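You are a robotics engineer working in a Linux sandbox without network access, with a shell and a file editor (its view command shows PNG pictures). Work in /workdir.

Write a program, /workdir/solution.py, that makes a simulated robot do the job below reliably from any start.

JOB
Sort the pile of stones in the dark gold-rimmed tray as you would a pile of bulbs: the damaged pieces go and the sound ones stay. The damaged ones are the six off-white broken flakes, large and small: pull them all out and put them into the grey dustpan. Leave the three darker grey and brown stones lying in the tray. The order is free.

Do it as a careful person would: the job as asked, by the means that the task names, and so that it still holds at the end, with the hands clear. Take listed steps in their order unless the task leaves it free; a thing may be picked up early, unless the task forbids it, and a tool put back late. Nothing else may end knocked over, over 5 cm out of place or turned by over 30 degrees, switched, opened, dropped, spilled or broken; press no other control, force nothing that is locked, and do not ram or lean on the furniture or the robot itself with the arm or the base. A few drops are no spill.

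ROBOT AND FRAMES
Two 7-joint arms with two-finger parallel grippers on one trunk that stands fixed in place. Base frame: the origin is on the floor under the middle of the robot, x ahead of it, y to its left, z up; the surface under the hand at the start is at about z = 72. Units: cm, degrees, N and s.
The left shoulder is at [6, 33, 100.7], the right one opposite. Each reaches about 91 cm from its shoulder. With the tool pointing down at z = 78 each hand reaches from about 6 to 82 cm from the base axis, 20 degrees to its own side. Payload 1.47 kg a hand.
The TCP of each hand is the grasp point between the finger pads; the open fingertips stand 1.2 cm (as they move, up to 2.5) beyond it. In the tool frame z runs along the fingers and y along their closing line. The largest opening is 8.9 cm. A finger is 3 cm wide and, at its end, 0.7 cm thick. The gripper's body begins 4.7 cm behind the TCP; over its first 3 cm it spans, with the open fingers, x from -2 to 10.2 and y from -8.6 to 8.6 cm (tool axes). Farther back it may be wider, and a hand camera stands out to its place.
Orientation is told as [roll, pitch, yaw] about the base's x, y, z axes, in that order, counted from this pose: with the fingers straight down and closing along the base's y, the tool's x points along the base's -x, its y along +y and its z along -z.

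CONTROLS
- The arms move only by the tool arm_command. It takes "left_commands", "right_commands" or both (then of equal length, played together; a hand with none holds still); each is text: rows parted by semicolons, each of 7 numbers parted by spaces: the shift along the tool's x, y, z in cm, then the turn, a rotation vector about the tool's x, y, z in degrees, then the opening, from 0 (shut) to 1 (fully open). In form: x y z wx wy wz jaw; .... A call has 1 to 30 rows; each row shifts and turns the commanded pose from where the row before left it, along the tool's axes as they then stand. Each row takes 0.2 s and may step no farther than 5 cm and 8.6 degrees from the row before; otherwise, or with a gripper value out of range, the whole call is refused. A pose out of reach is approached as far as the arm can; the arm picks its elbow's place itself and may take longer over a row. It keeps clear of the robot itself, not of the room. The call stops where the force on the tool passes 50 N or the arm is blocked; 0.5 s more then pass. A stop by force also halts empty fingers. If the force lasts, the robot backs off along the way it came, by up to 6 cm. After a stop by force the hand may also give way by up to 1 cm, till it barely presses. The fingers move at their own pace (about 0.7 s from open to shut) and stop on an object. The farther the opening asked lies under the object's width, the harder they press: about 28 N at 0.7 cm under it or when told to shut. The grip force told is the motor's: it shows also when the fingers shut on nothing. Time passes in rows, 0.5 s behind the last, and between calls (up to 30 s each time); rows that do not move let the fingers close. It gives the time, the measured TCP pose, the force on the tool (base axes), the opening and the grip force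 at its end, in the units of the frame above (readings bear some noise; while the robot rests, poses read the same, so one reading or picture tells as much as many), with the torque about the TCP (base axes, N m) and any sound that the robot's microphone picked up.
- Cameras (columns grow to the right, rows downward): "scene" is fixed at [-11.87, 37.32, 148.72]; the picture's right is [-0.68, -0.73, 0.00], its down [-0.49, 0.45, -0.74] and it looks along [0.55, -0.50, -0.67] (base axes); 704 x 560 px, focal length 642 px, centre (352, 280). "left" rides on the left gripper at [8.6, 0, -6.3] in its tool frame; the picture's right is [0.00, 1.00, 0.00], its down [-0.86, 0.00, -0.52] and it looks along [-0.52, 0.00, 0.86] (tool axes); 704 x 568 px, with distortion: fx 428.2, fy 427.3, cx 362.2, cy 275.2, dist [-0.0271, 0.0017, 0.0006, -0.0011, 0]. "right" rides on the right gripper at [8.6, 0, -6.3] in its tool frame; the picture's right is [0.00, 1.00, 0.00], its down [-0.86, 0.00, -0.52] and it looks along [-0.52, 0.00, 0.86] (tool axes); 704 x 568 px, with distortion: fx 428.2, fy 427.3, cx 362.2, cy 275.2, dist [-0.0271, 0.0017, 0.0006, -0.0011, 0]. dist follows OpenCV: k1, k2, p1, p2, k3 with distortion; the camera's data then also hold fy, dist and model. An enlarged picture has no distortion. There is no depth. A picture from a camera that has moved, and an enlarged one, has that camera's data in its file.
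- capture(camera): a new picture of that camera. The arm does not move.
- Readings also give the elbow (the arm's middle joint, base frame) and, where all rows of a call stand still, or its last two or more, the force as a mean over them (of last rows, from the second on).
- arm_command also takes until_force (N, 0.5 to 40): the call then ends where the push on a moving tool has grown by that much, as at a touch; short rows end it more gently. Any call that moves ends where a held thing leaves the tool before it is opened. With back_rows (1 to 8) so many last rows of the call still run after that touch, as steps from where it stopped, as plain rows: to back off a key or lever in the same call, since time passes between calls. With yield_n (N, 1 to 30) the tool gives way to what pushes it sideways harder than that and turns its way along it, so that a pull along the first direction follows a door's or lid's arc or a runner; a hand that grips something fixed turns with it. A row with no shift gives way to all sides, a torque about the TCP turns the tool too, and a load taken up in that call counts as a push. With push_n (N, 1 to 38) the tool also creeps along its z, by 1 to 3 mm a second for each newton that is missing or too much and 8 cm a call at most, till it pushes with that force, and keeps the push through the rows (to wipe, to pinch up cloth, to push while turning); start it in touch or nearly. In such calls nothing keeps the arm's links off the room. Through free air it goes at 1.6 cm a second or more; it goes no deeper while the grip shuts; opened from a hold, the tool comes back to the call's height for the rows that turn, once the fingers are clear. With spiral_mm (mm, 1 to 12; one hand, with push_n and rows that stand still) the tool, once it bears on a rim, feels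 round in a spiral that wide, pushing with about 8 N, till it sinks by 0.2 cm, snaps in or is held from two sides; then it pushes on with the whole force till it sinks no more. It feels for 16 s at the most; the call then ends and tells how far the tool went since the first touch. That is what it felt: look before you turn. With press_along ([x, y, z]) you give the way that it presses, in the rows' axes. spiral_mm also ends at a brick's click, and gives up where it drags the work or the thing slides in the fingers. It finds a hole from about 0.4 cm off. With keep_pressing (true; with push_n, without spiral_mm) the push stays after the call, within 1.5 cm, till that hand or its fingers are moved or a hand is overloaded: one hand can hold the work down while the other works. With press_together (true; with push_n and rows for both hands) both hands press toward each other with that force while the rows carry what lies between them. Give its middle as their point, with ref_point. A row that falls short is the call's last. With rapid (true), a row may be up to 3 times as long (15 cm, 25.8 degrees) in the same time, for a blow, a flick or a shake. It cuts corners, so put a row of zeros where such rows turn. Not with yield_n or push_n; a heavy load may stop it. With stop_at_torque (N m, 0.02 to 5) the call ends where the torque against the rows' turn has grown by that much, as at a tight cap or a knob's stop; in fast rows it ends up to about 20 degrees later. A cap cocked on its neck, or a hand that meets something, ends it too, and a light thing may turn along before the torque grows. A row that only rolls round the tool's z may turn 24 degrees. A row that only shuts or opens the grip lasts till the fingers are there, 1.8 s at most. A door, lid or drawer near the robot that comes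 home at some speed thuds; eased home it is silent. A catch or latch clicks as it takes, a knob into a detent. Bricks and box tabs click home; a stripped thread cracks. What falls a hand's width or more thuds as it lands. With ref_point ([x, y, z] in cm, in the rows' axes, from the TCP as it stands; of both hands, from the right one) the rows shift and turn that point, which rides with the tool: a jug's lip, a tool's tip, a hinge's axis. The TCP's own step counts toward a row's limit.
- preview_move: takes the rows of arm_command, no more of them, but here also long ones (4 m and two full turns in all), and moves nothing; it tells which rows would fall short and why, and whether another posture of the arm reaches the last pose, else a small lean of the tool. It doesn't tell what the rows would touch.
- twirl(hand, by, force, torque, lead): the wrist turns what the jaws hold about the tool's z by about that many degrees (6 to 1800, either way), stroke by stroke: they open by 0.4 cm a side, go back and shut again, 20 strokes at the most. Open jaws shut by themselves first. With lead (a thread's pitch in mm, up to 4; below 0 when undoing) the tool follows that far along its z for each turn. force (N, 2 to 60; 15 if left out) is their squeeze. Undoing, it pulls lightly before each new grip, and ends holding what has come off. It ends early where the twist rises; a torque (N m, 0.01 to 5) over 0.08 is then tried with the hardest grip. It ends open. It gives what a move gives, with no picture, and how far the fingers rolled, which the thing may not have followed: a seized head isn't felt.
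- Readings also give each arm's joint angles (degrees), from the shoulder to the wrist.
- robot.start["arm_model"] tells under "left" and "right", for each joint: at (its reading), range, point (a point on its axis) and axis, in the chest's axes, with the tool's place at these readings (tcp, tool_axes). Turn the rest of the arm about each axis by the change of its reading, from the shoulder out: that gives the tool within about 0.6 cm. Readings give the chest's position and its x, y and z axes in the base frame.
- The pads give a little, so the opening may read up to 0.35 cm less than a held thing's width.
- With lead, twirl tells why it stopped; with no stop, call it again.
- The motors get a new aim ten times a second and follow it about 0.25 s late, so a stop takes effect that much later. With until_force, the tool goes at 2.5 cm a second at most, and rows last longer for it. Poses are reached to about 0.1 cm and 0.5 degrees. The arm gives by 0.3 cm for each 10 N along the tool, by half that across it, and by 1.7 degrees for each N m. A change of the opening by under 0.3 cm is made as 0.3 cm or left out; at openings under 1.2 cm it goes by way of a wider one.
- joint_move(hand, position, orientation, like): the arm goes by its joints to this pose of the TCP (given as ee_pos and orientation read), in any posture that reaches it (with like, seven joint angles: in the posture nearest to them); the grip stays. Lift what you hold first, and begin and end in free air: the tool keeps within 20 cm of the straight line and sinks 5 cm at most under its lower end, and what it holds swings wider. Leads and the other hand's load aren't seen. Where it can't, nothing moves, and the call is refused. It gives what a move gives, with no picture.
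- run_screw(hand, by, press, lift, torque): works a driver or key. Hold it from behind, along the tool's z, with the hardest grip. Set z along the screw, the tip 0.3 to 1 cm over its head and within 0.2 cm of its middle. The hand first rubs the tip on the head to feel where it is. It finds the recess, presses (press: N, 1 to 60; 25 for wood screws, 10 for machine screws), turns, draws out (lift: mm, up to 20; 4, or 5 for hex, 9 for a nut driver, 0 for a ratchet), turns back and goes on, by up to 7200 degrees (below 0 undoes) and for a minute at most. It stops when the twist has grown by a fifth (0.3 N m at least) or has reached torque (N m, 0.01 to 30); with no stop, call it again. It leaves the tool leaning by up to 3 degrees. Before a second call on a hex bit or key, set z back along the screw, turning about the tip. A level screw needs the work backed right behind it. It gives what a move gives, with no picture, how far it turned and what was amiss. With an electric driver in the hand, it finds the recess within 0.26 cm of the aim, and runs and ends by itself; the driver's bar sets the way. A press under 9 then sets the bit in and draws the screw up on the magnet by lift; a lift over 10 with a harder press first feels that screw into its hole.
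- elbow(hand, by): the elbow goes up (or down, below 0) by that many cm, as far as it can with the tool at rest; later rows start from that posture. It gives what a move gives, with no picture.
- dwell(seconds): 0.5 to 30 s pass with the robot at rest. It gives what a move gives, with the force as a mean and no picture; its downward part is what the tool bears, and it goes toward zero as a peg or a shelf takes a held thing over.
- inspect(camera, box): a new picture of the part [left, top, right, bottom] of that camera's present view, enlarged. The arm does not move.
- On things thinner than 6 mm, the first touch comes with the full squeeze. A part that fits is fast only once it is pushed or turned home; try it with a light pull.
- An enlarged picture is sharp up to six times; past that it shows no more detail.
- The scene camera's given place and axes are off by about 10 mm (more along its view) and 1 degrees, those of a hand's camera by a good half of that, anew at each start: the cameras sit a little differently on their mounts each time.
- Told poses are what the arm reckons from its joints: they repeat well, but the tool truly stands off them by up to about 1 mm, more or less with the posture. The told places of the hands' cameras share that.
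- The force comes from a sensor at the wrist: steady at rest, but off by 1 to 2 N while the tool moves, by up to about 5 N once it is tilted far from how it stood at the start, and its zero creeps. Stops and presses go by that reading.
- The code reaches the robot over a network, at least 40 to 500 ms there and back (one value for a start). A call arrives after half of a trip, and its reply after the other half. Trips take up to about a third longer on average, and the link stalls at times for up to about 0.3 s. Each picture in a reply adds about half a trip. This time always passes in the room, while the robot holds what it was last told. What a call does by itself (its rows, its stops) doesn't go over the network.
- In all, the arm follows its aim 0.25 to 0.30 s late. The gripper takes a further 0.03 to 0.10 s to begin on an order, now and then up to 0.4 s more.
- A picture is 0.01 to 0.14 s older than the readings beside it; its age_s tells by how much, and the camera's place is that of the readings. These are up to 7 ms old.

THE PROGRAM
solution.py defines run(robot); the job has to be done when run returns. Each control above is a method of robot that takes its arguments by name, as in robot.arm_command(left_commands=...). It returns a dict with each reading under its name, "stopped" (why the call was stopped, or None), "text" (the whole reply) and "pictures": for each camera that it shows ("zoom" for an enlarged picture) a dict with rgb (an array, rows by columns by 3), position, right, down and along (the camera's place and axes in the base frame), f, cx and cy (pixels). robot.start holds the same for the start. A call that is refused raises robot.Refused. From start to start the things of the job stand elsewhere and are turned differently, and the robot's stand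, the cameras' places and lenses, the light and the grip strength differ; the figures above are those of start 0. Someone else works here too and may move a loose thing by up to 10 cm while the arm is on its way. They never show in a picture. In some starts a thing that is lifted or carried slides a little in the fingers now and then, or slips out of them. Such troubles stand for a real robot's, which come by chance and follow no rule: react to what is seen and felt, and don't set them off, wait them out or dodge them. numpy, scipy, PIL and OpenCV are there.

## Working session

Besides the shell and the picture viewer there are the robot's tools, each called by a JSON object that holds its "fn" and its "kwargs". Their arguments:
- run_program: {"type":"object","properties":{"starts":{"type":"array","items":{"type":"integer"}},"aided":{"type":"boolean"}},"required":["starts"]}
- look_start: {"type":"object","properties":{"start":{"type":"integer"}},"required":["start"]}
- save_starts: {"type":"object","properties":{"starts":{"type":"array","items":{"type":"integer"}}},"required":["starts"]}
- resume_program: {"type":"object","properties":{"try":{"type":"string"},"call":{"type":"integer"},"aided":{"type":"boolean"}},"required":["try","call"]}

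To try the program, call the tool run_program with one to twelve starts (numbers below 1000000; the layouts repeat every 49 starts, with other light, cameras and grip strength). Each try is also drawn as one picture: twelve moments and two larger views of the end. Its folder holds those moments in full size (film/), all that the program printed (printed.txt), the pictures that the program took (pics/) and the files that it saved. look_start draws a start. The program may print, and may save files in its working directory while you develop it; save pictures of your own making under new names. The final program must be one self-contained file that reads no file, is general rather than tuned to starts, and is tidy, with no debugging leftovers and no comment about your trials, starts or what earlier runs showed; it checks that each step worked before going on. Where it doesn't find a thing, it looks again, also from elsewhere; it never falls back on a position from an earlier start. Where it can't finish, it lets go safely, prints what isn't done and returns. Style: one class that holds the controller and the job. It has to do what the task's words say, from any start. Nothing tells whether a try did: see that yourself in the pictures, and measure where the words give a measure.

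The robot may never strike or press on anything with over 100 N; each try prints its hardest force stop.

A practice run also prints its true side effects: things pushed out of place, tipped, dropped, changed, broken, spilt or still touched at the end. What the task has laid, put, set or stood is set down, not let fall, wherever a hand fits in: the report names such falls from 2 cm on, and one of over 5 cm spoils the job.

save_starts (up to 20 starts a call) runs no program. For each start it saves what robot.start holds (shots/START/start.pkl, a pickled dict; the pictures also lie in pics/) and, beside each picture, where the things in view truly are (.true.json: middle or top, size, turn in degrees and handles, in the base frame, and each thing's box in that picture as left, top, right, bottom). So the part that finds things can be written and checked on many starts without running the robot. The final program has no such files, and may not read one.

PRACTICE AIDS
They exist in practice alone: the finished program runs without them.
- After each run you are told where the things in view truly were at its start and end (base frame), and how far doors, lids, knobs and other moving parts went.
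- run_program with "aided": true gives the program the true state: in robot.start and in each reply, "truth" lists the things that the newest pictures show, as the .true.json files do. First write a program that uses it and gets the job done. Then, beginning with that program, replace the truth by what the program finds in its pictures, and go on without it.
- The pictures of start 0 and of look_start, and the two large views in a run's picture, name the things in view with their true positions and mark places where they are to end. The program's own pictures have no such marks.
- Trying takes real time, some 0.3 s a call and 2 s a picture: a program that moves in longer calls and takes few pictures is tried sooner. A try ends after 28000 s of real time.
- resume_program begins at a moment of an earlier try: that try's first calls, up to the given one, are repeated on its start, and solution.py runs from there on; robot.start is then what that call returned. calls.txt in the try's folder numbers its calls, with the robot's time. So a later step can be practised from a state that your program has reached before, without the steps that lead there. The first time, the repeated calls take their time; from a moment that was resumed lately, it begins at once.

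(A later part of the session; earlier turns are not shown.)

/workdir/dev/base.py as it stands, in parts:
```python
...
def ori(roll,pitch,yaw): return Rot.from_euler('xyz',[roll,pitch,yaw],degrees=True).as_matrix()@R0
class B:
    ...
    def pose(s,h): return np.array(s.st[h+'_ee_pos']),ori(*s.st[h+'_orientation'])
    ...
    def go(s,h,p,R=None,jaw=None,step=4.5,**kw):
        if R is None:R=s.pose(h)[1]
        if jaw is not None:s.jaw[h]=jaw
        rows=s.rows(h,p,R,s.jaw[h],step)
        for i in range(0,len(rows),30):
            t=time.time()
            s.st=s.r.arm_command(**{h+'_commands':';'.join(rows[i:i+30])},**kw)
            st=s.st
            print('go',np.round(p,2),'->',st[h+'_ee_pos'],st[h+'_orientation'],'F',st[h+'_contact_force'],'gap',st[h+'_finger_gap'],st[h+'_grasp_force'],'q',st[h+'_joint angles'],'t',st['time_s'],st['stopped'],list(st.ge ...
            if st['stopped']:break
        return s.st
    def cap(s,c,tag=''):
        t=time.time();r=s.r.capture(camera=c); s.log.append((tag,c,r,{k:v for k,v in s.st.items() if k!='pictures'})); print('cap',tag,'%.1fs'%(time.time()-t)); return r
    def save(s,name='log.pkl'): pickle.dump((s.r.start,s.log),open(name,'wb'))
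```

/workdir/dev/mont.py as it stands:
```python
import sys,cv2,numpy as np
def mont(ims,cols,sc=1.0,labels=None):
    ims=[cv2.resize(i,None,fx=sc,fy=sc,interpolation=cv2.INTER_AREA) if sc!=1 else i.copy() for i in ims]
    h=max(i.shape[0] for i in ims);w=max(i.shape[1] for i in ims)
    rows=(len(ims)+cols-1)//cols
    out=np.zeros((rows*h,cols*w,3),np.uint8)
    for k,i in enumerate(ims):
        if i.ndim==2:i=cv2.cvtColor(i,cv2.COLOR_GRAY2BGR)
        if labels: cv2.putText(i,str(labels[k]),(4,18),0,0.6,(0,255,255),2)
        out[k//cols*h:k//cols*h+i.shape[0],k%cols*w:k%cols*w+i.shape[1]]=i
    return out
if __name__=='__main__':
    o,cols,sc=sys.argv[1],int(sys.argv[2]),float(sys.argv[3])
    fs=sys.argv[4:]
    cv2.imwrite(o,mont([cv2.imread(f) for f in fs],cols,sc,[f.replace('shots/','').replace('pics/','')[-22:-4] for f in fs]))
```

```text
go [60.23 13.9  85.  ] -> [60.14, 13.91, 85.0] [0.1, -0.1, -165.3] F [0.0, 0.2, 0.2] gap 4.12 0.0 q [38.8, 67.4, 7.5, 31.3, -7.0, 81.6, 28.0] t 180.2 None [] 2.3s
go [60.23 13.9  78.73] -> [60.31, 13.89, 78.79] [0.1, 4.9, -109.9] F [0.5, 0.1, 0.7] gap 4.12 0.1 q [31.6, 61.6, 16.9, 55.0, -14.2, 60.9, -24.3] t 182.2 None [] 2.4s
go [60.23 13.9  75.73] -> [60.25, 13.91, 76.94] [0.1, 4.9, -110.1] F [-0.6, 0.5, 0.7] gap 4.12 0.1 q [31.7, 63.2, 16.6, 55.1, -14.4, 59.2, -24.1] t 184.9 stopped in row 11 (right hand): the force on the tool changed by as much as was asked; the commanded pose now lies on the row's line, as far along as the tool got [] 2.5s
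go [60.25 13.91 77.13] -> [60.29, 13.89, 77.16] [0.1, 4.9, -110.1] F [0.1, 0.0, 0.2] gap 4.12 0.1 q [31.7, 62.9, 16.6, 55.2, -14.3, 59.3, -24.1] t 185.7 None [] 0.9s
closed 0.0 13.7 [0.2, 0.1, 0.4] [60.28, 13.91, 77.15] None
go [60.28 13.91 86.15] -> [60.23, 13.85, 86.05] [0.0, 4.8, -109.6] F [0.0, 0.0, -0.7] gap 0.0 13.6 q [32.0, 57.4, 17.4, 50.2, -13.1, 69.8, -25.2] t 189.0 None [] 1.9s
cap  1.9s

start 12: the program ran to its end; ended at 168 s after 88 calls; force stops 0; side effects: none; picture: runs/005_start12/film.png
truly, at the start (base frame, cm): plaster chip middle [54.1, 9.1, 74.3], turned -99.0 degrees; dustpan middle [41.9, -27.8, 75.2], turned -132.0 degrees; plaster chip middle [53.1, 15.9, 75.2], turned -90.0 degrees; plaster chip middle [45.0, 12.4, 75.5], turned -93.0 degrees; plaster chip middle [43.1, 22.2, 74.2], turned 0.0 degrees; plaster chip middle [36.1, 14.8, 73.7], turned -90.0 degrees; plaster chip middle [40.4, 5.1, 74.0], turned -30.0 degrees; stone middle [44.8, 10.5, 73.9], turned 0.0 degrees; stone middle [45.2, 15.0, 74.1], turned 0.0 degrees; plain tray middle [45.0, 13.0, 74.1], turned -90.0 degrees; brick chip middle [52.4, 13.9, 74.0], turned -90.0 degrees
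truly, at the end (base frame, cm): plaster chip middle [55.6, 8.8, 74.0], turned -115.0 degrees; dustpan middle [41.9, -27.8, 75.2], turned -132.0 degrees; plaster chip middle [31.7, -29.4, 72.9], turned -141.0 degrees; plaster chip middle [39.5, -30.5, 73.1], turned -123.0 degrees; plaster chip middle [44.0, 20.2, 74.1], turned 21.0 degrees; plaster chip middle [46.8, -32.2, 72.9], turned -136.0 degrees; plaster chip middle [41.4, -38.3, 73.2], turned -37.0 degrees; brick chip middle [52.6, 14.0, 74.1], turned -90.0 degrees; stone middle [44.8, 10.5, 73.9], turned 0.0 degrees; stone middle [45.2, 14.0, 74.1], turned -4.0 degrees; plain tray middle [45.0, 13.0, 74.1], turned -90.0 degrees; work stool middle [88.2, 27.2, 89.7], turned -62.0 degrees; denim rag middle [86.6, 21.1, 107.4], its own corners [[69.4, 25.3, 107.5], [83.3, 5.6, 106.8], [102.4, 18.6, 107.4], [92.2, 39.1, 107.5]], 100% lying open; knotted plastic bag middle [33.4, 64.5, 74.0]; red scale punch middle [88.7, 22.2, 109.2], turned -154.0 degrees; plain tray middle [62.1, 68.7, 95.2], turned 36.0 degrees
sed 0.0 16.5 [0.5, -0.1, 0.1] [54.61, 9.02, 77.41] None
go [54.61  9.02 86.41] -> [54.6, 9.08, 86.42] [-0.1, 0.2, -107.7] F [0.2, 0.3, -0.3] gap 0.0 15.3 q [18.7, 43.9, 32.4, 77.2, -23.9, 65.6, -18.7] t 145.2 None [] 1.6s
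=== FLAKE (4.5, 2.5, 1.2) 1
go [55.3  8.9 85. ] -> [55.36, 8.89, 84.94] [-0.1, 0.0, -165.2] F [0.7, -0.3, 0.4] gap 4.12 0.1 q [26.0, 43.4, 20.8, 76.7, -15.8, 62.8, 34.0] t 147.7 None [] 1.9s
go [55.3   8.9  79.04] -> [55.25, 8.85, 79.04] [0.2, -0.3, -111.9] F [0.5, -0.1, 0.2] gap 4.12 0.1 q [19.6, 50.4, 30.1, 78.4, -27.4, 58.6, -13.1] t 149.7 None [] 2.2s
go [55.3   8.9  76.04] -> [55.33, 8.94, 77.01] [-0.3, -0.2, -112.1] F [0.4, -0.7, 0.2] gap 4.12 0.1 q [19.9, 52.5, 29.4, 78.1, -27.6, 56.8, -13.0] t 152.6 stopped in row 11 (right hand): the force on the tool changed by as much as was asked; the commanded pose now lies on the row's line, as far along as the tool got [] 2.3s
go [55.33  8.94 77.2 ] -> [55.28, 8.95, 77.22] [-0.2, 0.3, -112.0] F [0.6, -0.1, 0.1] gap 4.12 0.0 q [19.6, 52.0, 29.6, 78.9, -27.5, 56.1, -13.0] t 153.5 None [] 0.9s
   MOVED ('plaster chip', (4.5, 2.5, 1.2)) [  55.3    8.8   74.2 -114.    13. ] [  55.6    8.8   74.  -115.    11. ]
closed 0.0 15.2 [0.6, 0.1, 0.3] [55.27, 8.96, 77.22] None
go [55.27  8.96 86.22] -> [55.3, 8.91, 86.25] [-0.2, 0.3, -111.9] F [0.5, -0.3, -0.1] gap 0.0 14.4 q [18.9, 44.8, 31.9, 75.8, -23.7, 65.8, -15.2] t 156.8 None [] 1.9s
=== FLAKE (4.5, 2.5, 1.2) 2
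go [55.6  8.8 85. ] -> [55.65, 8.78, 84.93] [0.3, 0.0, -164.9] F [0.2, 0.2, -0.1] gap 4.05 0.0 q [25.9, 43.9, 21.0, 75.8, -16.5, 63.4, 33.9] t 158.9 None [] 2.6s
go [55.6   8.8  78.84] -> [55.52, 8.8, 78.86] [-0.4, 0.0, -114.9] F [0.6, -0.1, 0.0] gap 4.05 0.0 q [19.3, 50.9, 30.1, 77.9, -26.8, 58.4, -10.8] t 161.1 None [] 1.8s
go [55.6   8.8  75.84] -> [55.58, 8.81, 77.03] [0.1, -0.1, -115.0] F [0.1, 0.1, 0.0] gap 4.05 0.1 q [20.0, 52.5, 29.0, 78.1, -27.7, 56.6, -10.2] t 163.8 stopped in row 10 (right hand): the force on the tool changed by as much as was asked; the commanded pose now lies on the row's line, as far along as the tool got [] 2.4s
go [55.58  8.81 77.22] -> [55.61, 8.78, 77.24] [0.1, -0.1, -115.0] F [0.3, -0.1, -0.3] gap 4.05 0.0 q [19.9, 52.3, 29.1, 78.1, -27.6, 56.7, -10.2] t 164.6 None [] 1.0s
closed 0.0 20.7 [0.5, 0.2, -0.2] [55.59, 8.79, 77.24] None
go [55.59  8.79 86.24] -> [55.58, 8.74, 86.26] [-0.2, 0.2, -115.0] F [0.7, -0.4, -0.2] gap 0.0 20.8 q [19.0, 45.1, 31.5, 75.1, -23.6, 66.2, -12.5] t 168.0 None [] 2.7s
cap  2.1s
```

```bash
cd /workdir && f(){ sed -e 's/ q \[[^]]*\]//' -e 's/(right hand): the force on the tool changed.*/TOUCH/' -e 's/ \[\] [0-9.]*s$//' -e "s/('plaster chip', //" | cut -c1-200; }; awk '/FLAKE \(7.5, 6.2, 2.0\) 0/,/FLAKE \(7.5, 6.2, 2.0\) 2/' runs/005_start0/printed.txt | f; awk '/FLAKE \(7.5, 3.0, 1.2\) 0/,/FLAKE \(7.5, 3.0, 1.2\) 1/' runs/005_start1/printed.txt | f; echo; grep -h -B3 -A3 "passe\|50 N" runs/005_start7/printed.txt | f; echo; grep  "left the tool" runs/005*/printed.txt | f; grep -h "sound\|heard" runs/005*/printed.txt | sort | uniq -c; grep "MOVED ('dustpan\|MOVED ('plain" runs/005*/printed.txt
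```

```text
=== FLAKE (7.5, 6.2, 2.0) 0
go [43.1 22.2 85. ] -> [43.08, 22.22, 85.17] [0.2, -0.1, -164.7] F [0.0, -0.1, -0.1] gap 7.84 0.0 t 59.6 None
go [43.1 22.2 78.2] -> [43.03, 22.27, 78.12] [-0.4, -0.2, -179.9] F [0.0, -0.2, 0.1] gap 7.84 0.0 t 61.5 None
go [43.1 22.2 75.2] -> [43.11, 22.19, 76.32] [-0.3, -0.1, 179.8] F [0.0, -0.6, 0.5] gap 7.84 0.1 t 64.1 stopped in row 10 TOUCH
go [43.11 22.19 76.82] -> [43.09, 22.2, 76.82] [0.1, 0.3, 179.8] F [0.1, 0.0, -0.2] gap 7.84 0.0 t 65.2 None
   MOVED (7.5, 6.2, 2.0)) [43.1 22.2 74.2  0.   2. ] [43.7 21.4 74.1 24.   0. ]
closed 0.0 22.2 [0.4, -0.8, 7.2] [43.29, 22.35, 77.47] None
go [43.29 22.35 86.47] -> [43.22, 22.22, 81.1] [0.3, 0.2, -179.8] F [0.1, 0.0, 0.1] gap 0.0 21.6 t 68.5 stopped in row 3 (right hand): the held thing left the tool; the commanded pose is now the measu
=== FLAKE (7.5, 6.2, 2.0) 1
go [43.6 21.3 85. ] -> [43.55, 21.3, 84.98] [0.0, 0.1, -165.0] F [0.2, 0.0, -0.2] gap 7.8 0.0 t 69.7 None
go [43.6 21.3 78.1] -> [43.54, 21.26, 78.09] [0.1, -0.1, -155.9] F [0.1, -0.1, -0.1] gap 7.8 0.0 t 70.9 None
go [43.6 21.3 75.1] -> [43.7, 21.33, 75.59] [0.1, -0.1, -155.9] F [-0.3, -0.9, 0.6] gap 7.8 0.1 t 74.1 stopped in row 12 TOUCH
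   MOVED ('stone', (6.5, 4.0, 2.0)) [45.2 14.9 74.1  0.   0. ] [45.3 14.7 74.1 -1.   0. ]
go [43.7  21.33 76.09] -> [43.7, 21.31, 76.03] [0.1, -0.1, -155.9] F [0.0, 0.0, -0.1] gap 7.8 0.1 t 75.0 None
closed 5.38 27.5 [0.1, 0.3, 3.2] [43.82, 21.42, 76.37] None
go [43.82 21.42 85.37] -> [43.73, 21.28, 79.46] [-0.1, -0.1, -156.2] F [0.0, 0.0, -0.1] gap 0.0 20.1 t 77.9 stopped in row 3 (right hand): the held thing left the tool; the commanded pose is now the m
   MOVED (7.5, 6.2, 2.0)) [43.7 21.2 74.2 21.   3. ] [43.7 21.  74.1 23.   0. ]
=== FLAKE (7.5, 6.2, 2.0) 2
=== FLAKE (7.5, 3.0, 1.2) 0
go [36.1 14.8 85. ] -> [36.1, 14.84, 85.05] [-0.1, 0.0, -164.7] F [0.0, 0.1, 0.2] gap 4.61 0.1 t 83.4 None
go [36.1  14.8  78.52] -> [36.08, 14.76, 78.49] [0.2, -0.4, -90.2] F [-0.1, 0.1, -0.3] gap 4.61 0.1 t 86.0 None
go [36.1  14.8  75.52] -> [36.13, 14.78, 75.83] [-0.3, 0.0, -90.3] F [-0.1, -0.4, 0.8] gap 4.61 1.0 t 89.1 stopped in row 12 TOUCH
go [36.13 14.78 76.05] -> [36.12, 14.77, 76.04] [0.0, 0.4, -89.8] F [-0.3, -0.3, -0.1] gap 4.61 0.0 t 90.0 None
   MOVED (7.5, 3.0, 1.2)) [ 36.1  14.8  73.7 -90.    0. ] [ 35.7  15.   73.7 -93.    1. ]
closed 0.0 22.0 [1.9, -0.6, 9.0] [36.45, 15.03, 76.73] None
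go [36.45 15.03 85.73] -> [36.13, 14.81, 79.85] [0.1, -0.3, -89.8] F [0.0, -0.3, -0.4] gap 0.0 22.4 t 92.7 stopped in row 3 (right hand): the held thing left the tool; the commanded pose is now the me
   MOVED (7.5, 3.0, 1.2)) [ 35.7  15.   73.7 -93.    1. ] [ 35.5  14.8  73.7 -96.    1. ]
=== FLAKE (7.5, 3.0, 1.2) 1

go [41.1  19.8  75.52] -> [41.08, 19.88, 75.84] [0.1, 0.0, -89.8] F [-0.1, -0.4, 0.9] gap 4.56 0.4 t 92.5 stopped in row 12 TOUCH
go [41.08 19.88 76.06] -> [41.09, 19.89, 76.05] [0.1, 0.0, -89.8] F [0.0, -0.1, 0.0] gap 4.56 0.1 t 93.3 None
   MOVED (7.5, 3.0, 1.2)) [ 41.1  19.8  73.7 -90.    0. ] [ 40.9  19.9  73.7 -87.    1. ]
closed 0.0 21.4 [-0.4, 0.0, 0.4] [41.31, 19.98, 76.74] stopped in row 2 (right hand): the force on the tool passed its limit at 50 N (the readings are from after the stop); the commanded pose is now t
go [41.31 19.98 85.74] -> [41.39, 19.99, 85.7] [0.0, 0.2, -89.9] F [0.0, 0.1, 0.0] gap 0.0 20.4 t 96.4 None
=== FLAKE (7.5, 3.0, 1.2) 1
go [40.9 19.9 85. ] -> [40.84, 19.96, 85.0] [0.1, -0.1, -165.2] F [-0.4, 0.1, 0.3] gap 4.56 0.1 t 99.1 None

runs/005_start0/printed.txt:go [43.29 22.35 86.47] -> [43.22, 22.22, 81.1] [0.3, 0.2, -179.8] F [0.1, 0.0, 0.1] gap 0.0 21.6 t 68.5 stopped in row 3 (right hand): the held thing left the tool; the com
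runs/005_start0/printed.txt:go [43.82 21.42 85.37] -> [43.73, 21.28, 79.46] [-0.1, -0.1, -156.2] F [0.0, 0.0, -0.1] gap 0.0 20.1 t 77.9 stopped in row 3 (right hand): the held thing left the tool; the
runs/005_start0/printed.txt:go [43.8  21.09 85.1 ] -> [43.84, 21.04, 79.56] [0.0, -0.2, -156.8] F [0.1, 0.1, -0.1] gap 0.0 22.6 t 88.0 stopped in row 3 (right hand): the held thing left the tool; the 
runs/005_start1/printed.txt:go [43.72 21.41 85.32] -> [43.73, 21.23, 79.36] [-0.1, 0.2, -156.8] F [-0.1, 0.1, -0.1] gap 0.0 20.8 t 73.3 stopped in row 3 (right hand): the held thing left the tool; the
runs/005_start1/printed.txt:go [43.84 21.07 85.18] -> [43.72, 21.0, 79.54] [-0.2, -0.1, -158.9] F [-0.2, -0.3, 0.1] gap 0.0 19.8 t 82.0 stopped in row 3 (right hand): the held thing left the tool; the
runs/005_start1/printed.txt:go [36.45 15.03 85.73] -> [36.13, 14.81, 79.85] [0.1, -0.3, -89.8] F [0.0, -0.3, -0.4] gap 0.0 22.4 t 92.7 stopped in row 3 (right hand): the held thing left the tool; the 
runs/005_start1/printed.txt:go [35.79 15.   85.76] -> [35.49, 14.78, 79.92] [0.1, -0.1, -95.8] F [-0.2, -0.1, 0.1] gap 0.0 22.6 t 104.0 stopped in row 3 (right hand): the held thing left the tool; the
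runs/005_start1/printed.txt:closed 0.0 22.7 [-0.1, -0.3, 0.8] [35.02, 14.8, 76.81] stopped in row 1 (right hand): the held thing left the tool; the commanded pose is now the measured one
runs/005_start10/printed.txt:go [48.29 22.29 86.44] -> [48.14, 22.21, 80.97] [-0.1, -0.3, -179.8] F [0.1, 0.0, 0.0] gap 0.0 22.3 t 73.9 stopped in row 3 (right hand): the held thing left the tool; the
runs/005_start10/printed.txt:go [48.58 21.32 85.3 ] -> [48.5, 21.27, 79.69] [0.0, -0.2, -155.8] F [0.0, -0.6, 0.1] gap 0.0 22.8 t 85.0 stopped in row 3 (right hand): the held thing left the tool; the 
runs/005_start10/printed.txt:go [48.78 21.09 86.42] -> [48.57, 20.84, 81.0] [0.1, -0.2, -155.9] F [0.1, -0.5, 0.0] gap 0.0 22.0 t 96.1 stopped in row 4 (right hand): the held thing left the tool; the 
runs/005_start11/printed.txt:go [47.79 27.3  86.24] -> [47.66, 27.21, 80.01] [-0.2, 13.4, 180.0] F [0.1, 0.1, 0.1] gap 0.0 18.0 t 64.7 stopped in row 3 (right hand): the held thing left the tool; the 
runs/005_start11/printed.txt:go [48.09 26.61 86.1 ] -> [48.0, 26.52, 80.62] [0.0, 12.8, 175.9] F [0.2, 0.2, 0.4] gap 0.0 0.1 t 79.5 stopped in row 3 (right hand): the held thing left the tool; the com
runs/005_start11/printed.txt:go [48.83 25.86 86.15] -> [48.77, 25.78, 80.16] [0.0, 10.6, -177.9] F [0.3, 0.0, 0.6] gap 0.0 17.3 t 88.1 stopped in row 3 (right hand): the held thing left the tool; the 
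runs/005_start11/printed.txt:go [41.16 19.87 85.1 ] -> [41.09, 19.75, 79.63] [0.0, -0.1, -90.0] F [0.1, 0.0, 0.2] gap 0.0 18.3 t 100.1 stopped in row 3 (right hand): the held thing left the tool; the 
runs/005_start11/printed.txt:go [ 58.86 -35.49  84.  ] -> [54.23, -22.38, 84.52] [0.1, 0.1, -162.4] F [0.0, 0.4, 0.3] gap 0.0 19.5 t 128.6 stopped in row 16 (right hand): the held thing left the tool;
runs/005_start12/printed.txt:go [43.25 22.35 86.44] -> [43.14, 22.26, 80.55] [0.3, 0.0, -179.9] F [-0.1, -0.4, -0.2] gap 0.0 22.7 t 65.9 stopped in row 3 (right hand): the held thing left the tool; th
runs/005_start12/printed.txt:go [43.65 21.25 85.58] -> [43.73, 21.21, 79.54] [-0.4, 0.1, -156.0] F [0.3, 0.0, 0.5] gap 0.0 12.8 t 75.1 stopped in row 3 (right hand): the held thing left the tool; the 
runs/005_start12/printed.txt:go [43.83 20.76 85.5 ] -> [43.8, 20.72, 79.64] [0.2, -0.1, -156.0] F [0.1, -0.5, -0.2] gap 0.0 14.4 t 84.7 stopped in row 3 (right hand): the held thing left the tool; the
runs/005_start2/printed.txt:go [43.31 17.38 86.44] -> [43.1, 17.33, 80.6] [0.0, -0.1, -179.7] F [-0.5, 0.3, 0.8] gap 0.0 15.8 t 74.5 stopped in row 3 (right hand): the held thing left the tool; the co
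runs/005_start2/printed.txt:go [43.4  16.36 85.19] -> [43.42, 16.26, 79.55] [0.0, 0.1, -155.9] F [0.0, -0.1, 0.2] gap 0.0 15.2 t 85.5 stopped in row 3 (right hand): the held thing left the tool; the c
runs/005_start2/printed.txt:go [43.56 16.09 85.05] -> [43.39, 16.02, 79.49] [-0.3, -0.1, -159.4] F [-0.2, -0.1, -0.2] gap 0.0 17.1 t 95.9 stopped in row 3 (right hand): the held thing left the tool; t
runs/005_start3/printed.txt:closed 0.0 22.3 [-0.5, 0.5, 0.8] [43.19, 22.29, 77.46] stopped in row 1 (right hand): the held thing left the tool; the commanded pose is now the measured one
runs/005_start3/printed.txt:go [43.19 22.29 86.46] -> [43.15, 22.29, 80.71] [0.2, 0.8, 179.6] F [-0.7, -0.1, -0.4] gap 0.0 19.7 t 64.5 stopped in row 3 (right hand): the held thing left the tool; the 
runs/005_start3/printed.txt:go [43.76 21.45 85.5 ] -> [43.71, 21.33, 79.03] [0.2, 0.0, -155.2] F [-0.6, -0.2, -0.1] gap 0.0 15.7 t 73.9 stopped in row 3 (right hand): the held thing left the tool; the
runs/005_start3/printed.txt:go [44.08 21.21 84.82] -> [44.06, 21.01, 79.03] [-0.1, -0.2, -156.0] F [-0.1, -0.1, 0.3] gap 0.0 22.5 t 82.0 stopped in row 3 (right hand): the held thing left the tool; th
runs/005_start3/printed.txt:go [35.1  14.74 85.4 ] -> [35.03, 14.65, 79.2] [-0.3, 0.3, -101.1] F [0.1, 0.0, -0.3] gap 0.0 23.0 t 118.0 stopped in row 3 (right hand): the held thing left the tool; the 
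runs/005_start4/printed.txt:go [43.38 22.39 86.56] -> [43.2, 22.19, 80.96] [-0.1, -0.5, -179.6] F [-0.3, -0.2, 0.0] gap 0.0 23.1 t 68.2 stopped in row 3 (right hand): the held thing left the tool; the
runs/005_start5/printed.txt:closed 0.0 22.1 [-0.1, 0.2, 0.2] [48.23, 22.33, 77.51] stopped in row 1 (right hand): the held thing left the tool; the commanded pose is now the measured one
runs/005_start5/printed.txt:go [48.6  21.4  85.42] -> [48.43, 21.37, 79.45] [0.2, 0.1, -155.2] F [-0.2, 0.2, -0.3] gap 0.0 16.0 t 80.3 stopped in row 3 (right hand): the held thing left the tool; the 
runs/005_start5/printed.txt:go [49.08 21.15 86.46] -> [48.85, 20.97, 80.98] [0.0, -0.4, -156.2] F [-0.1, 0.1, -0.2] gap 0.0 22.5 t 91.4 stopped in row 4 (right hand): the held thing left the tool; the
runs/005_start5/printed.txt:go [ 59.03 -20.55  84.  ] -> [49.06, -0.7, 84.51] [-0.4, 0.0, -148.7] F [-0.3, 0.6, -0.1] gap 0.0 22.2 t 106.3 stopped in row 8 (right hand): the held thing left the tool; 
runs/005_start5/printed.txt:closed 0.0 18.7 [0.0, 0.4, 0.5] [60.37, 8.8, 77.11] stopped in row 2 (right hand): the held thing left the tool; the commanded pose is now the measured one
runs/005_start6/printed.txt:go [48.22 17.27 86.39] -> [48.02, 17.22, 80.5] [0.0, 0.0, 179.8] F [0.1, -0.1, -0.3] gap 0.0 20.5 t 62.2 stopped in row 3 (right hand): the held thing left the tool; the co
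runs/005_start6/printed.txt:go [48.79 16.37 85.49] -> [48.71, 16.32, 79.08] [-0.1, -0.2, -155.8] F [-0.1, -0.2, -0.4] gap 0.0 16.9 t 70.6 stopped in row 3 (right hand): the held thing left the tool; t
runs/005_start6/printed.txt:go [49.04 15.82 84.99] -> [48.89, 15.67, 79.31] [-0.1, 0.1, -157.1] F [0.0, 0.1, -0.5] gap 0.0 22.7 t 79.3 stopped in row 3 (right hand): the held thing left the tool; the 
runs/005_start7/printed.txt:go [47.64 27.23 86.23] -> [47.65, 27.23, 80.52] [0.2, 13.4, -179.9] F [-0.5, 0.1, -0.1] gap 0.0 20.1 t 67.4 stopped in row 3 (right hand): the held thing left the tool; the
runs/005_start7/printed.txt:go [48.16 26.09 85.1 ] -> [48.13, 25.92, 79.67] [-0.4, 0.0, 173.0] F [-0.5, 0.0, 0.1] gap 0.0 22.0 t 83.5 stopped in row 3 (right hand): the held thing left the tool; the c
runs/005_start7/printed.txt:closed 0.0 22.5 [-0.1, 0.0, 0.1] [41.18, 20.16, 76.75] stopped in row 1 (right hand): the held thing left the tool; the commanded pose is now the measured one
runs/005_start9/printed.txt:closed 0.0 21.6 [-0.1, -0.5, 1.1] [48.37, 22.4, 77.53] stopped in row 2 (right hand): the held thing left the tool; the commanded pose is now the measured one
runs/005_start9/printed.txt:go [48.79 21.5  85.48] -> [48.61, 21.4, 79.2] [0.0, 0.2, -156.1] F [0.2, -0.3, -0.1] gap 0.0 22.6 t 72.0 stopped in row 3 (right hand): the held thing left the tool; the co
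runs/005_start9/printed.txt:go [48.99 21.25 85.24] -> [48.84, 21.13, 79.48] [0.0, -0.1, -157.0] F [-0.1, -0.1, -0.6] gap 0.0 22.5 t 81.0 stopped in row 3 (right hand): the held thing left the tool; th
```

```bash
cd /workdir && python3 - <<'E'
s=open('dev/base.py').read()
s=s.replace("R0=np","import builtins\n_L=open('log.txt','w')\ndef print(*a): builtins.print(*a,file=_L,flush=True)\nR0=np",1)
s=s.replace(",'q',st[h+'_joint angles'],'t',st['time_s'],st['stopped'],list(st.get('pictures',{})),'%.1fs'%(time.time()-t))",",'t',st['time_s'],(st['stopped'] or '')[:70])")
open('dev/base.py','w').write(s)
E
cat dev/base.py > solution.py; cat >> solution.py <<'E'
def ext(g): return np.sqrt(5.5**2-(g/2-.93)**2)-2.95
def run(robot):
    b=B(robot);h='right';go=b.go
    go('left',[28,48,112],ori(0,0,0))
    go(h,[45,-5,105],ori(0,0,-20))
    c=np.array([45,13,74.])
    F=[np.array(t['centre']) for t in robot.start['truth'] if t['name']=='plaster chip']
    for yaw,d in ((25,17),(-40,17),(-100,12),(-225,17),(-280,17)):
        R=ori(0,0,yaw)
        p=c+R[:,0]*d+[0,0,9]
        go(h,p,R); r=b.cap(h,'low'); P=r['pictures'][h]
        for f in F:
            v=f-P['position'];z=v@P['along'];u=P['cx']+P['f']*v@P['right']/z;w=P['cy']+P['f']*v@P['down']/z
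            s=428*5.5/z
            box=[int(max(0,u-s)),int(max(0,w-s*.7)),int(min(703,u+s)),int(min(567,w+s*.7))]
            try: b.log.append(('zoom','zoom',robot.inspect(camera=h,box=box),f))
            except robot.Refused as e: print(e)
    for ang in (-75,205):
        u=np.array([np.cos(np.radians(ang)),np.sin(np.radians(ang)),0])
        R=ori(0,0,(ang+90+165+90)%180-90-165)
        go(h,c+u*7+[0,0,9],R,jaw=0)
        for r in ((6.5,8,9,10,10.5,11,11.5,12,12.5,13,13.5,14,15) if ang<0 else (7,9,10,11,12,13)):
            go(h,c+u*r+[0,0,4 if r<13 else 5.5],R)
            st=go(h,c+u*r+[0,0,1],R,step=.15,until_force=1.5)
            p=b.pose(h)[0]
            print('PROFILE',ang,round(np.hypot(*(p-c)[:2])+.7,2),round(p[2]-2.49,2),[t['centre'] for t in st['truth'] if t['name']=='plain tray'][0])
            go(h,c+u*r+[0,0,4 if r<12.5 else 5.5],R)
        go(h,c+u*7+[0,0,9],R,jaw=0)
    b.save()
E
```

```text
(no output)
```

{"fn": "run_program", "kwargs": {"starts": [0], "aided": true}}

```text
start 0: the program ran to its end; ended at 152 s after 103 calls; force stops 0; side effects: none; picture: runs/006_start0/film.png
truly, at the start (base frame, cm): plaster chip middle [54.1, 9.1, 74.3], turned -99.0 degrees; dustpan middle [35.7, -27.9, 75.2], turned 96.0 degrees; plaster chip middle [53.1, 15.9, 75.2], turned -90.0 degrees; plaster chip middle [45.0, 12.4, 75.5], turned -93.0 degrees; plaster chip middle [43.1, 22.2, 74.2], turned 0.0 degrees; plaster chip middle [36.1, 14.8, 73.7], turned -90.0 degrees; plaster chip middle [40.4, 5.0, 74.0], turned -30.0 degrees; stone middle [45.2, 14.9, 74.1], turned 0.0 degrees; stone middle [44.8, 10.5, 73.9], turned 0.0 degrees; plain tray middle [45.0, 13.0, 74.1], turned -90.0 degrees; brick chip middle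 [52.4, 13.9, 74.0], turned -90.0 degrees
truly, at the end (base frame, cm): plaster chip middle [54.1, 9.1, 74.3], turned -99.0 degrees; dustpan middle [35.7, -27.9, 75.2], turned 96.0 degrees; plaster chip middle [53.1, 15.8, 75.2], turned -90.0 degrees; plaster chip middle [45.0, 12.4, 75.5], turned -93.0 degrees; plaster chip middle [43.1, 22.2, 74.2], turned 0.0 degrees; plaster chip middle [36.1, 14.8, 73.7], turned -90.0 degrees; plaster chip middle [40.4, 5.1, 74.0], turned -30.0 degrees; stone middle [44.8, 10.5, 73.9], turned 0.0 degrees; plain tray middle [45.0, 13.0, 74.1], turned -90.0 degrees; stone middle [45.2, 14.9, 74.1], turned 0.0 degrees; brick chip middle [52.4, 13.9, 74.0], turned -90.0 degrees; knotted plastic bag middle [33.4, 64.5, 74.0]; plain tray middle [62.2, 68.7, 95.2], turned 36.0 degrees; plain tray middle [62.5, 69.4, 96.3], turned -72.0 degrees; plain tray middle [62.0, 68.5, 94.1], turned -90.0 degrees; plain tray middle [62.7, 70.0, 97.4], turned -162.0 degrees
```

```bash
cd /workdir && grep PROFILE runs/006_start0/log.txt; head -12 runs/006_start0/log.txt; python3 dev/mont.py dev/m.png 6 0.46 runs/006_start0/pics/*zoom.png
```

```text
PROFILE -75 7.08 73.1 [45.0, 13.0, 74.1]
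PROFILE -75 8.71 73.11 [45.0, 13.0, 74.1]
PROFILE -75 9.65 73.11 [45.0, 13.0, 74.1]
PROFILE -75 10.66 73.18 [45.0, 13.0, 74.1]
PROFILE -75 11.14 73.27 [45.0, 13.0, 74.1]
PROFILE -75 11.65 73.38 [45.0, 13.0, 74.1]
PROFILE -75 12.22 73.47 [45.0, 13.0, 74.1]
PROFILE -75 12.68 73.59 [45.0, 13.0, 74.1]
PROFILE -75 13.2 73.81 [45.0, 13.0, 74.1]
PROFILE -75 13.65 74.16 [45.0, 13.0, 74.1]
PROFILE -75 14.13 74.61 [45.0, 13.0, 74.1]
PROFILE -75 14.69 75.04 [45.0, 13.0, 74.1]
PROFILE -75 15.68 75.82 [45.0, 13.0, 74.1]
PROFILE 205 7.72 73.11 [45.0, 13.0, 74.1]
PROFILE 205 9.68 73.11 [45.0, 13.0, 74.1]
PROFILE 205 10.62 73.16 [45.0, 13.0, 74.1]
PROFILE 205 11.66 73.38 [45.0, 13.0, 74.1]
PROFILE 205 12.58 73.53 [45.0, 13.0, 74.1]
PROFILE 205 13.63 74.17 [45.0, 13.0, 74.1]
go [ 28  48 112] -> [28.03, 47.91, 111.99] [0.0, 0.1, 0.0] F [0.1, 0.1, 0.1] gap 8.89 0.1 t 2.7 
go [ 45  -5 105] -> [45.04, -4.91, 105.03] [-0.1, 0.1, -20.0] F [0.1, 0.1, 0.1] gap 8.89 0.1 t 4.0 
go [29.59  5.82 83.  ] -> [29.54, 5.8, 82.95] [-0.1, -0.4, 25.2] F [-0.2, 0.2, 0.0] gap 8.89 0.2 t 6.1 
cap low 1.8s
go [31.98 23.93 83.  ] -> [32.11, 23.84, 83.0] [-0.1, 0.0, -40.1] F [0.4, -0.3, 0.1] gap 8.89 0.0 t 10.7 
cap low 1.3s
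go [47.08 24.82 83.  ] -> [47.03, 24.9, 82.96] [-0.4, 0.1, -100.0] F [-0.5, -0.2, 0.1] gap 8.89 0.1 t 15.0 
cap low 1.4s
go [57.02  0.98 83.  ] -> [57.03, 0.97, 83.01] [-0.2, 0.0, 135.1] F [0.0, 0.3, 0.0] gap 8.89 0.0 t 21.0 
cap low 1.3s
go [42.05 -3.74 83.  ] -> [42.02, -3.72, 82.95] [0.1, -0.1, 79.8] F [0.2, -0.1, -0.2] gap 8.89 0.1 t 25.3 
cap low 1.3s
```

View /workdir/dev/m.png

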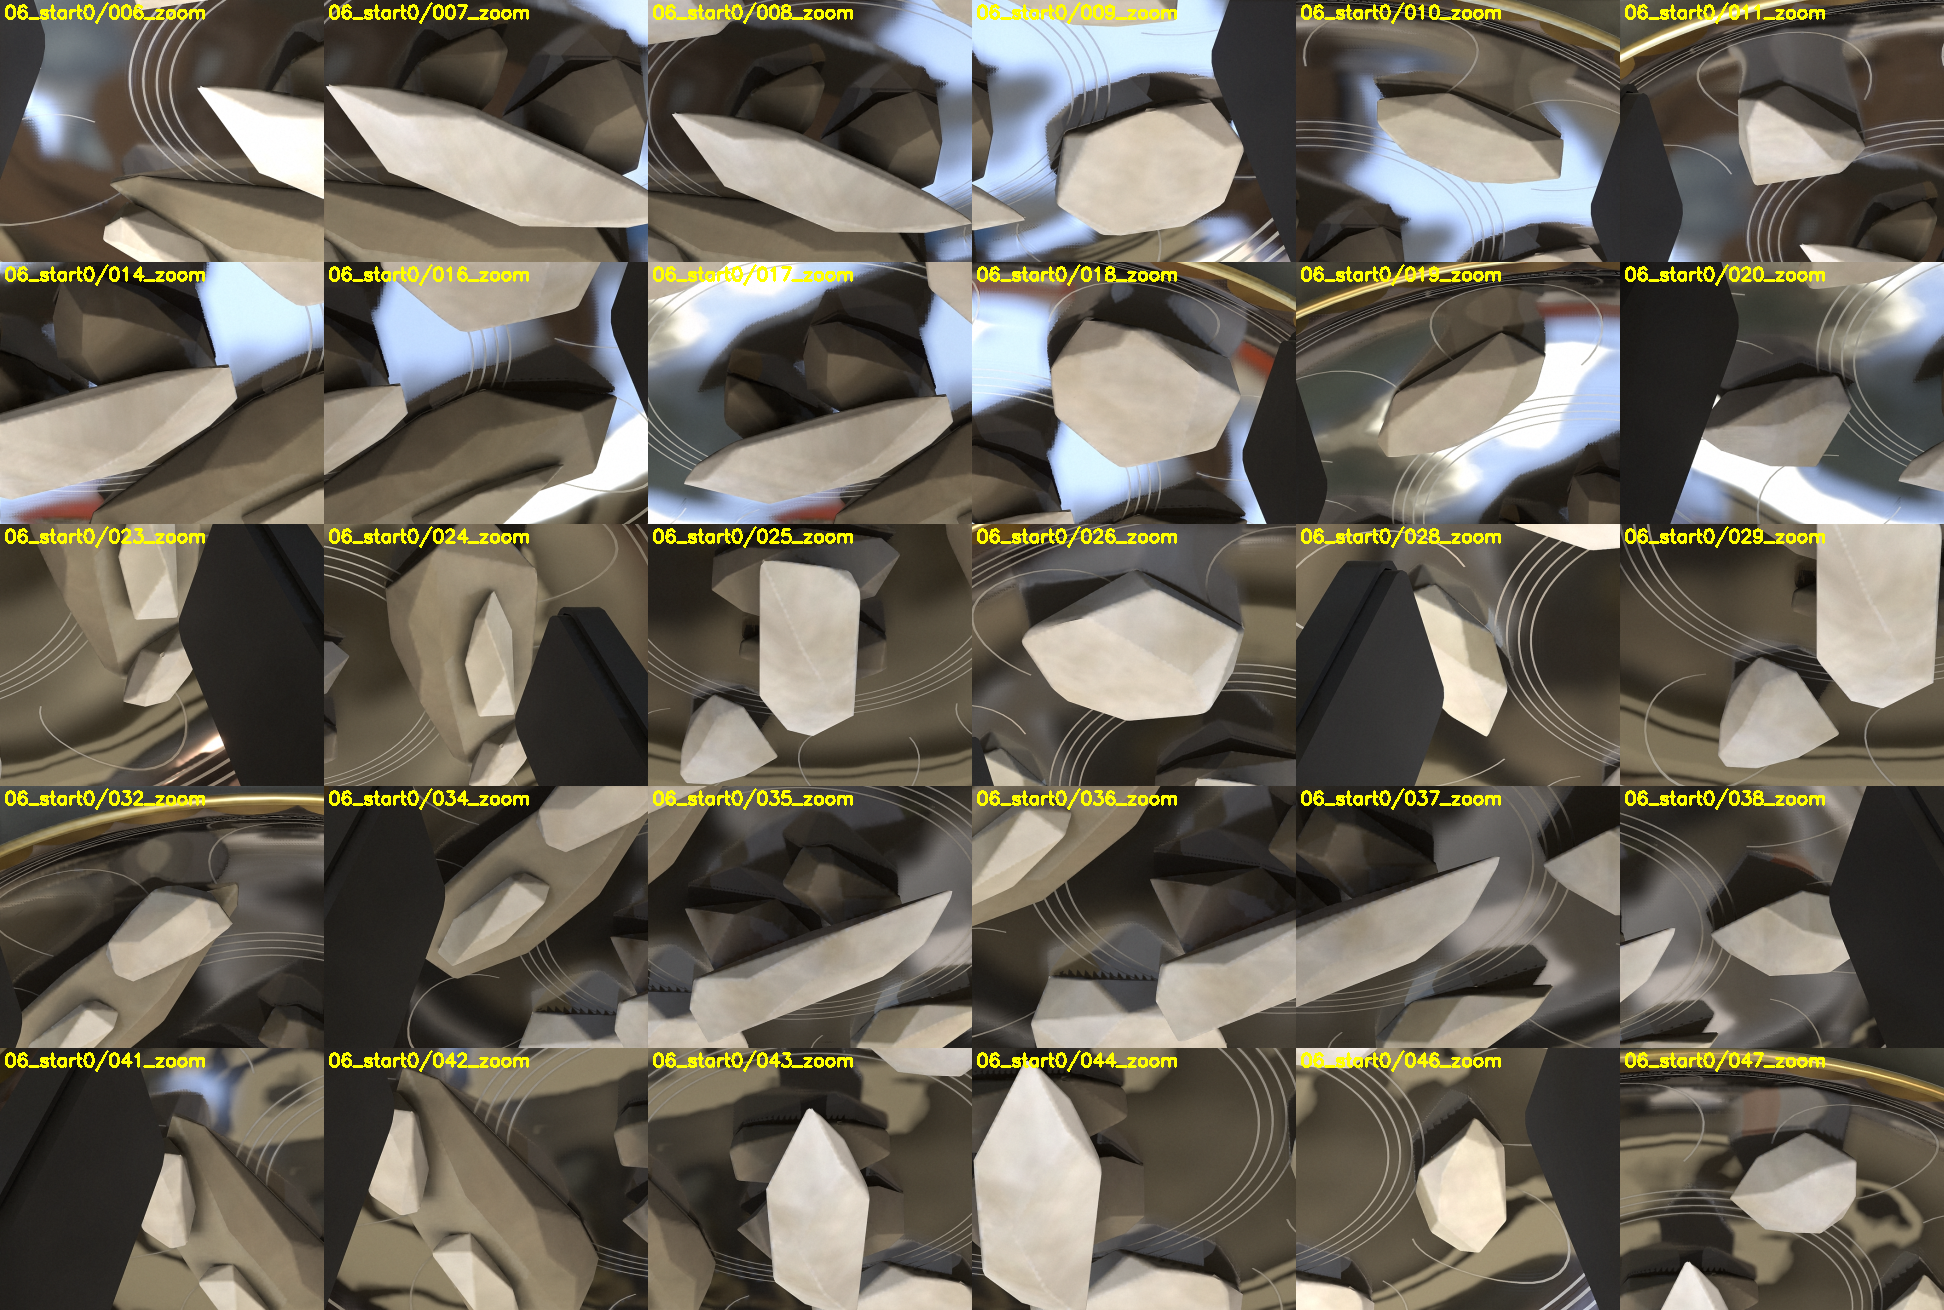

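```bash
cd /workdir && python3 - <<'E'
import glob,re,numpy as np
for f in sorted(glob.glob('runs/005*/printed.txt')):
    L=open(f).read().split('\n');cur=None
    for i,l in enumerate(L):
        if l.startswith('==='):cur=l[10:-2]
        if 'MOVED' in l:
            a,b=[np.array(x.split(),float) for x in re.findall(r'\[([^]]*)\]',l)]
            j=i
            while not L[j].startswith(('go','closed')):j-=1
            m=re.search(r'gap ([\d.]+) ([\d.]+)',L[j])
            if np.linalg.norm((a-b)[:3])>1.6 and (cur is None or cur not in l or (m and float(m[2])<3)): print(f,l[:150],L[j][:60])
E
cat dev/base.py > solution.py; cat >> solution.py <<'E'
def run(robot):
    b=B(robot);h='right';go=b.go
    T=robot.start['truth']
    f=[t for t in T if t.get('size')==[11.5,4.0,1.4]][0]['centre']; c=np.array([f[0],f[1]+.6,74.])
    pan=np.array([t for t in T if t['name']=='dustpan'][0]['centre'])
    go('left',[26,50,112],ori(0,0,0))
    S=np.array([6,-33.])
    az=np.degrees(np.arctan2(*(c[:2]-S)[::-1]))
    def view(c,yaw,z,back,tag):
        R=ori(0,0,yaw)
        p=np.array([c[0],c[1],z])+R[:,0]*back
        d=np.linalg.norm(p[:2]-S); lim=np.sqrt(63**2-(z+24.7-100.7)**2)+7.6
        p[:2]=S+(p[:2]-S)*np.clip(d,26,lim)/d
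        go(h,p,R); b.cap(h,tag)
    for rel,z,back in ((-25,98,8),(-75,96,8),(-125,94,5),(-180,90,3),(-235,94,5),(-285,96,8),(-335,98,8)):
        view(c,az+rel,z,back,'tray')
    az=np.degrees(np.arctan2(*(pan[:2]-S)[::-1]))
    for rel,z,back in ((-300,102,12),(-200,96,6),(-100,90,4),(-60,102,12)):
        view(pan,az+rel,z,back,'pan')
    b.cap('scene','scene')
    b.save()
E
```

```text
(no output)
```

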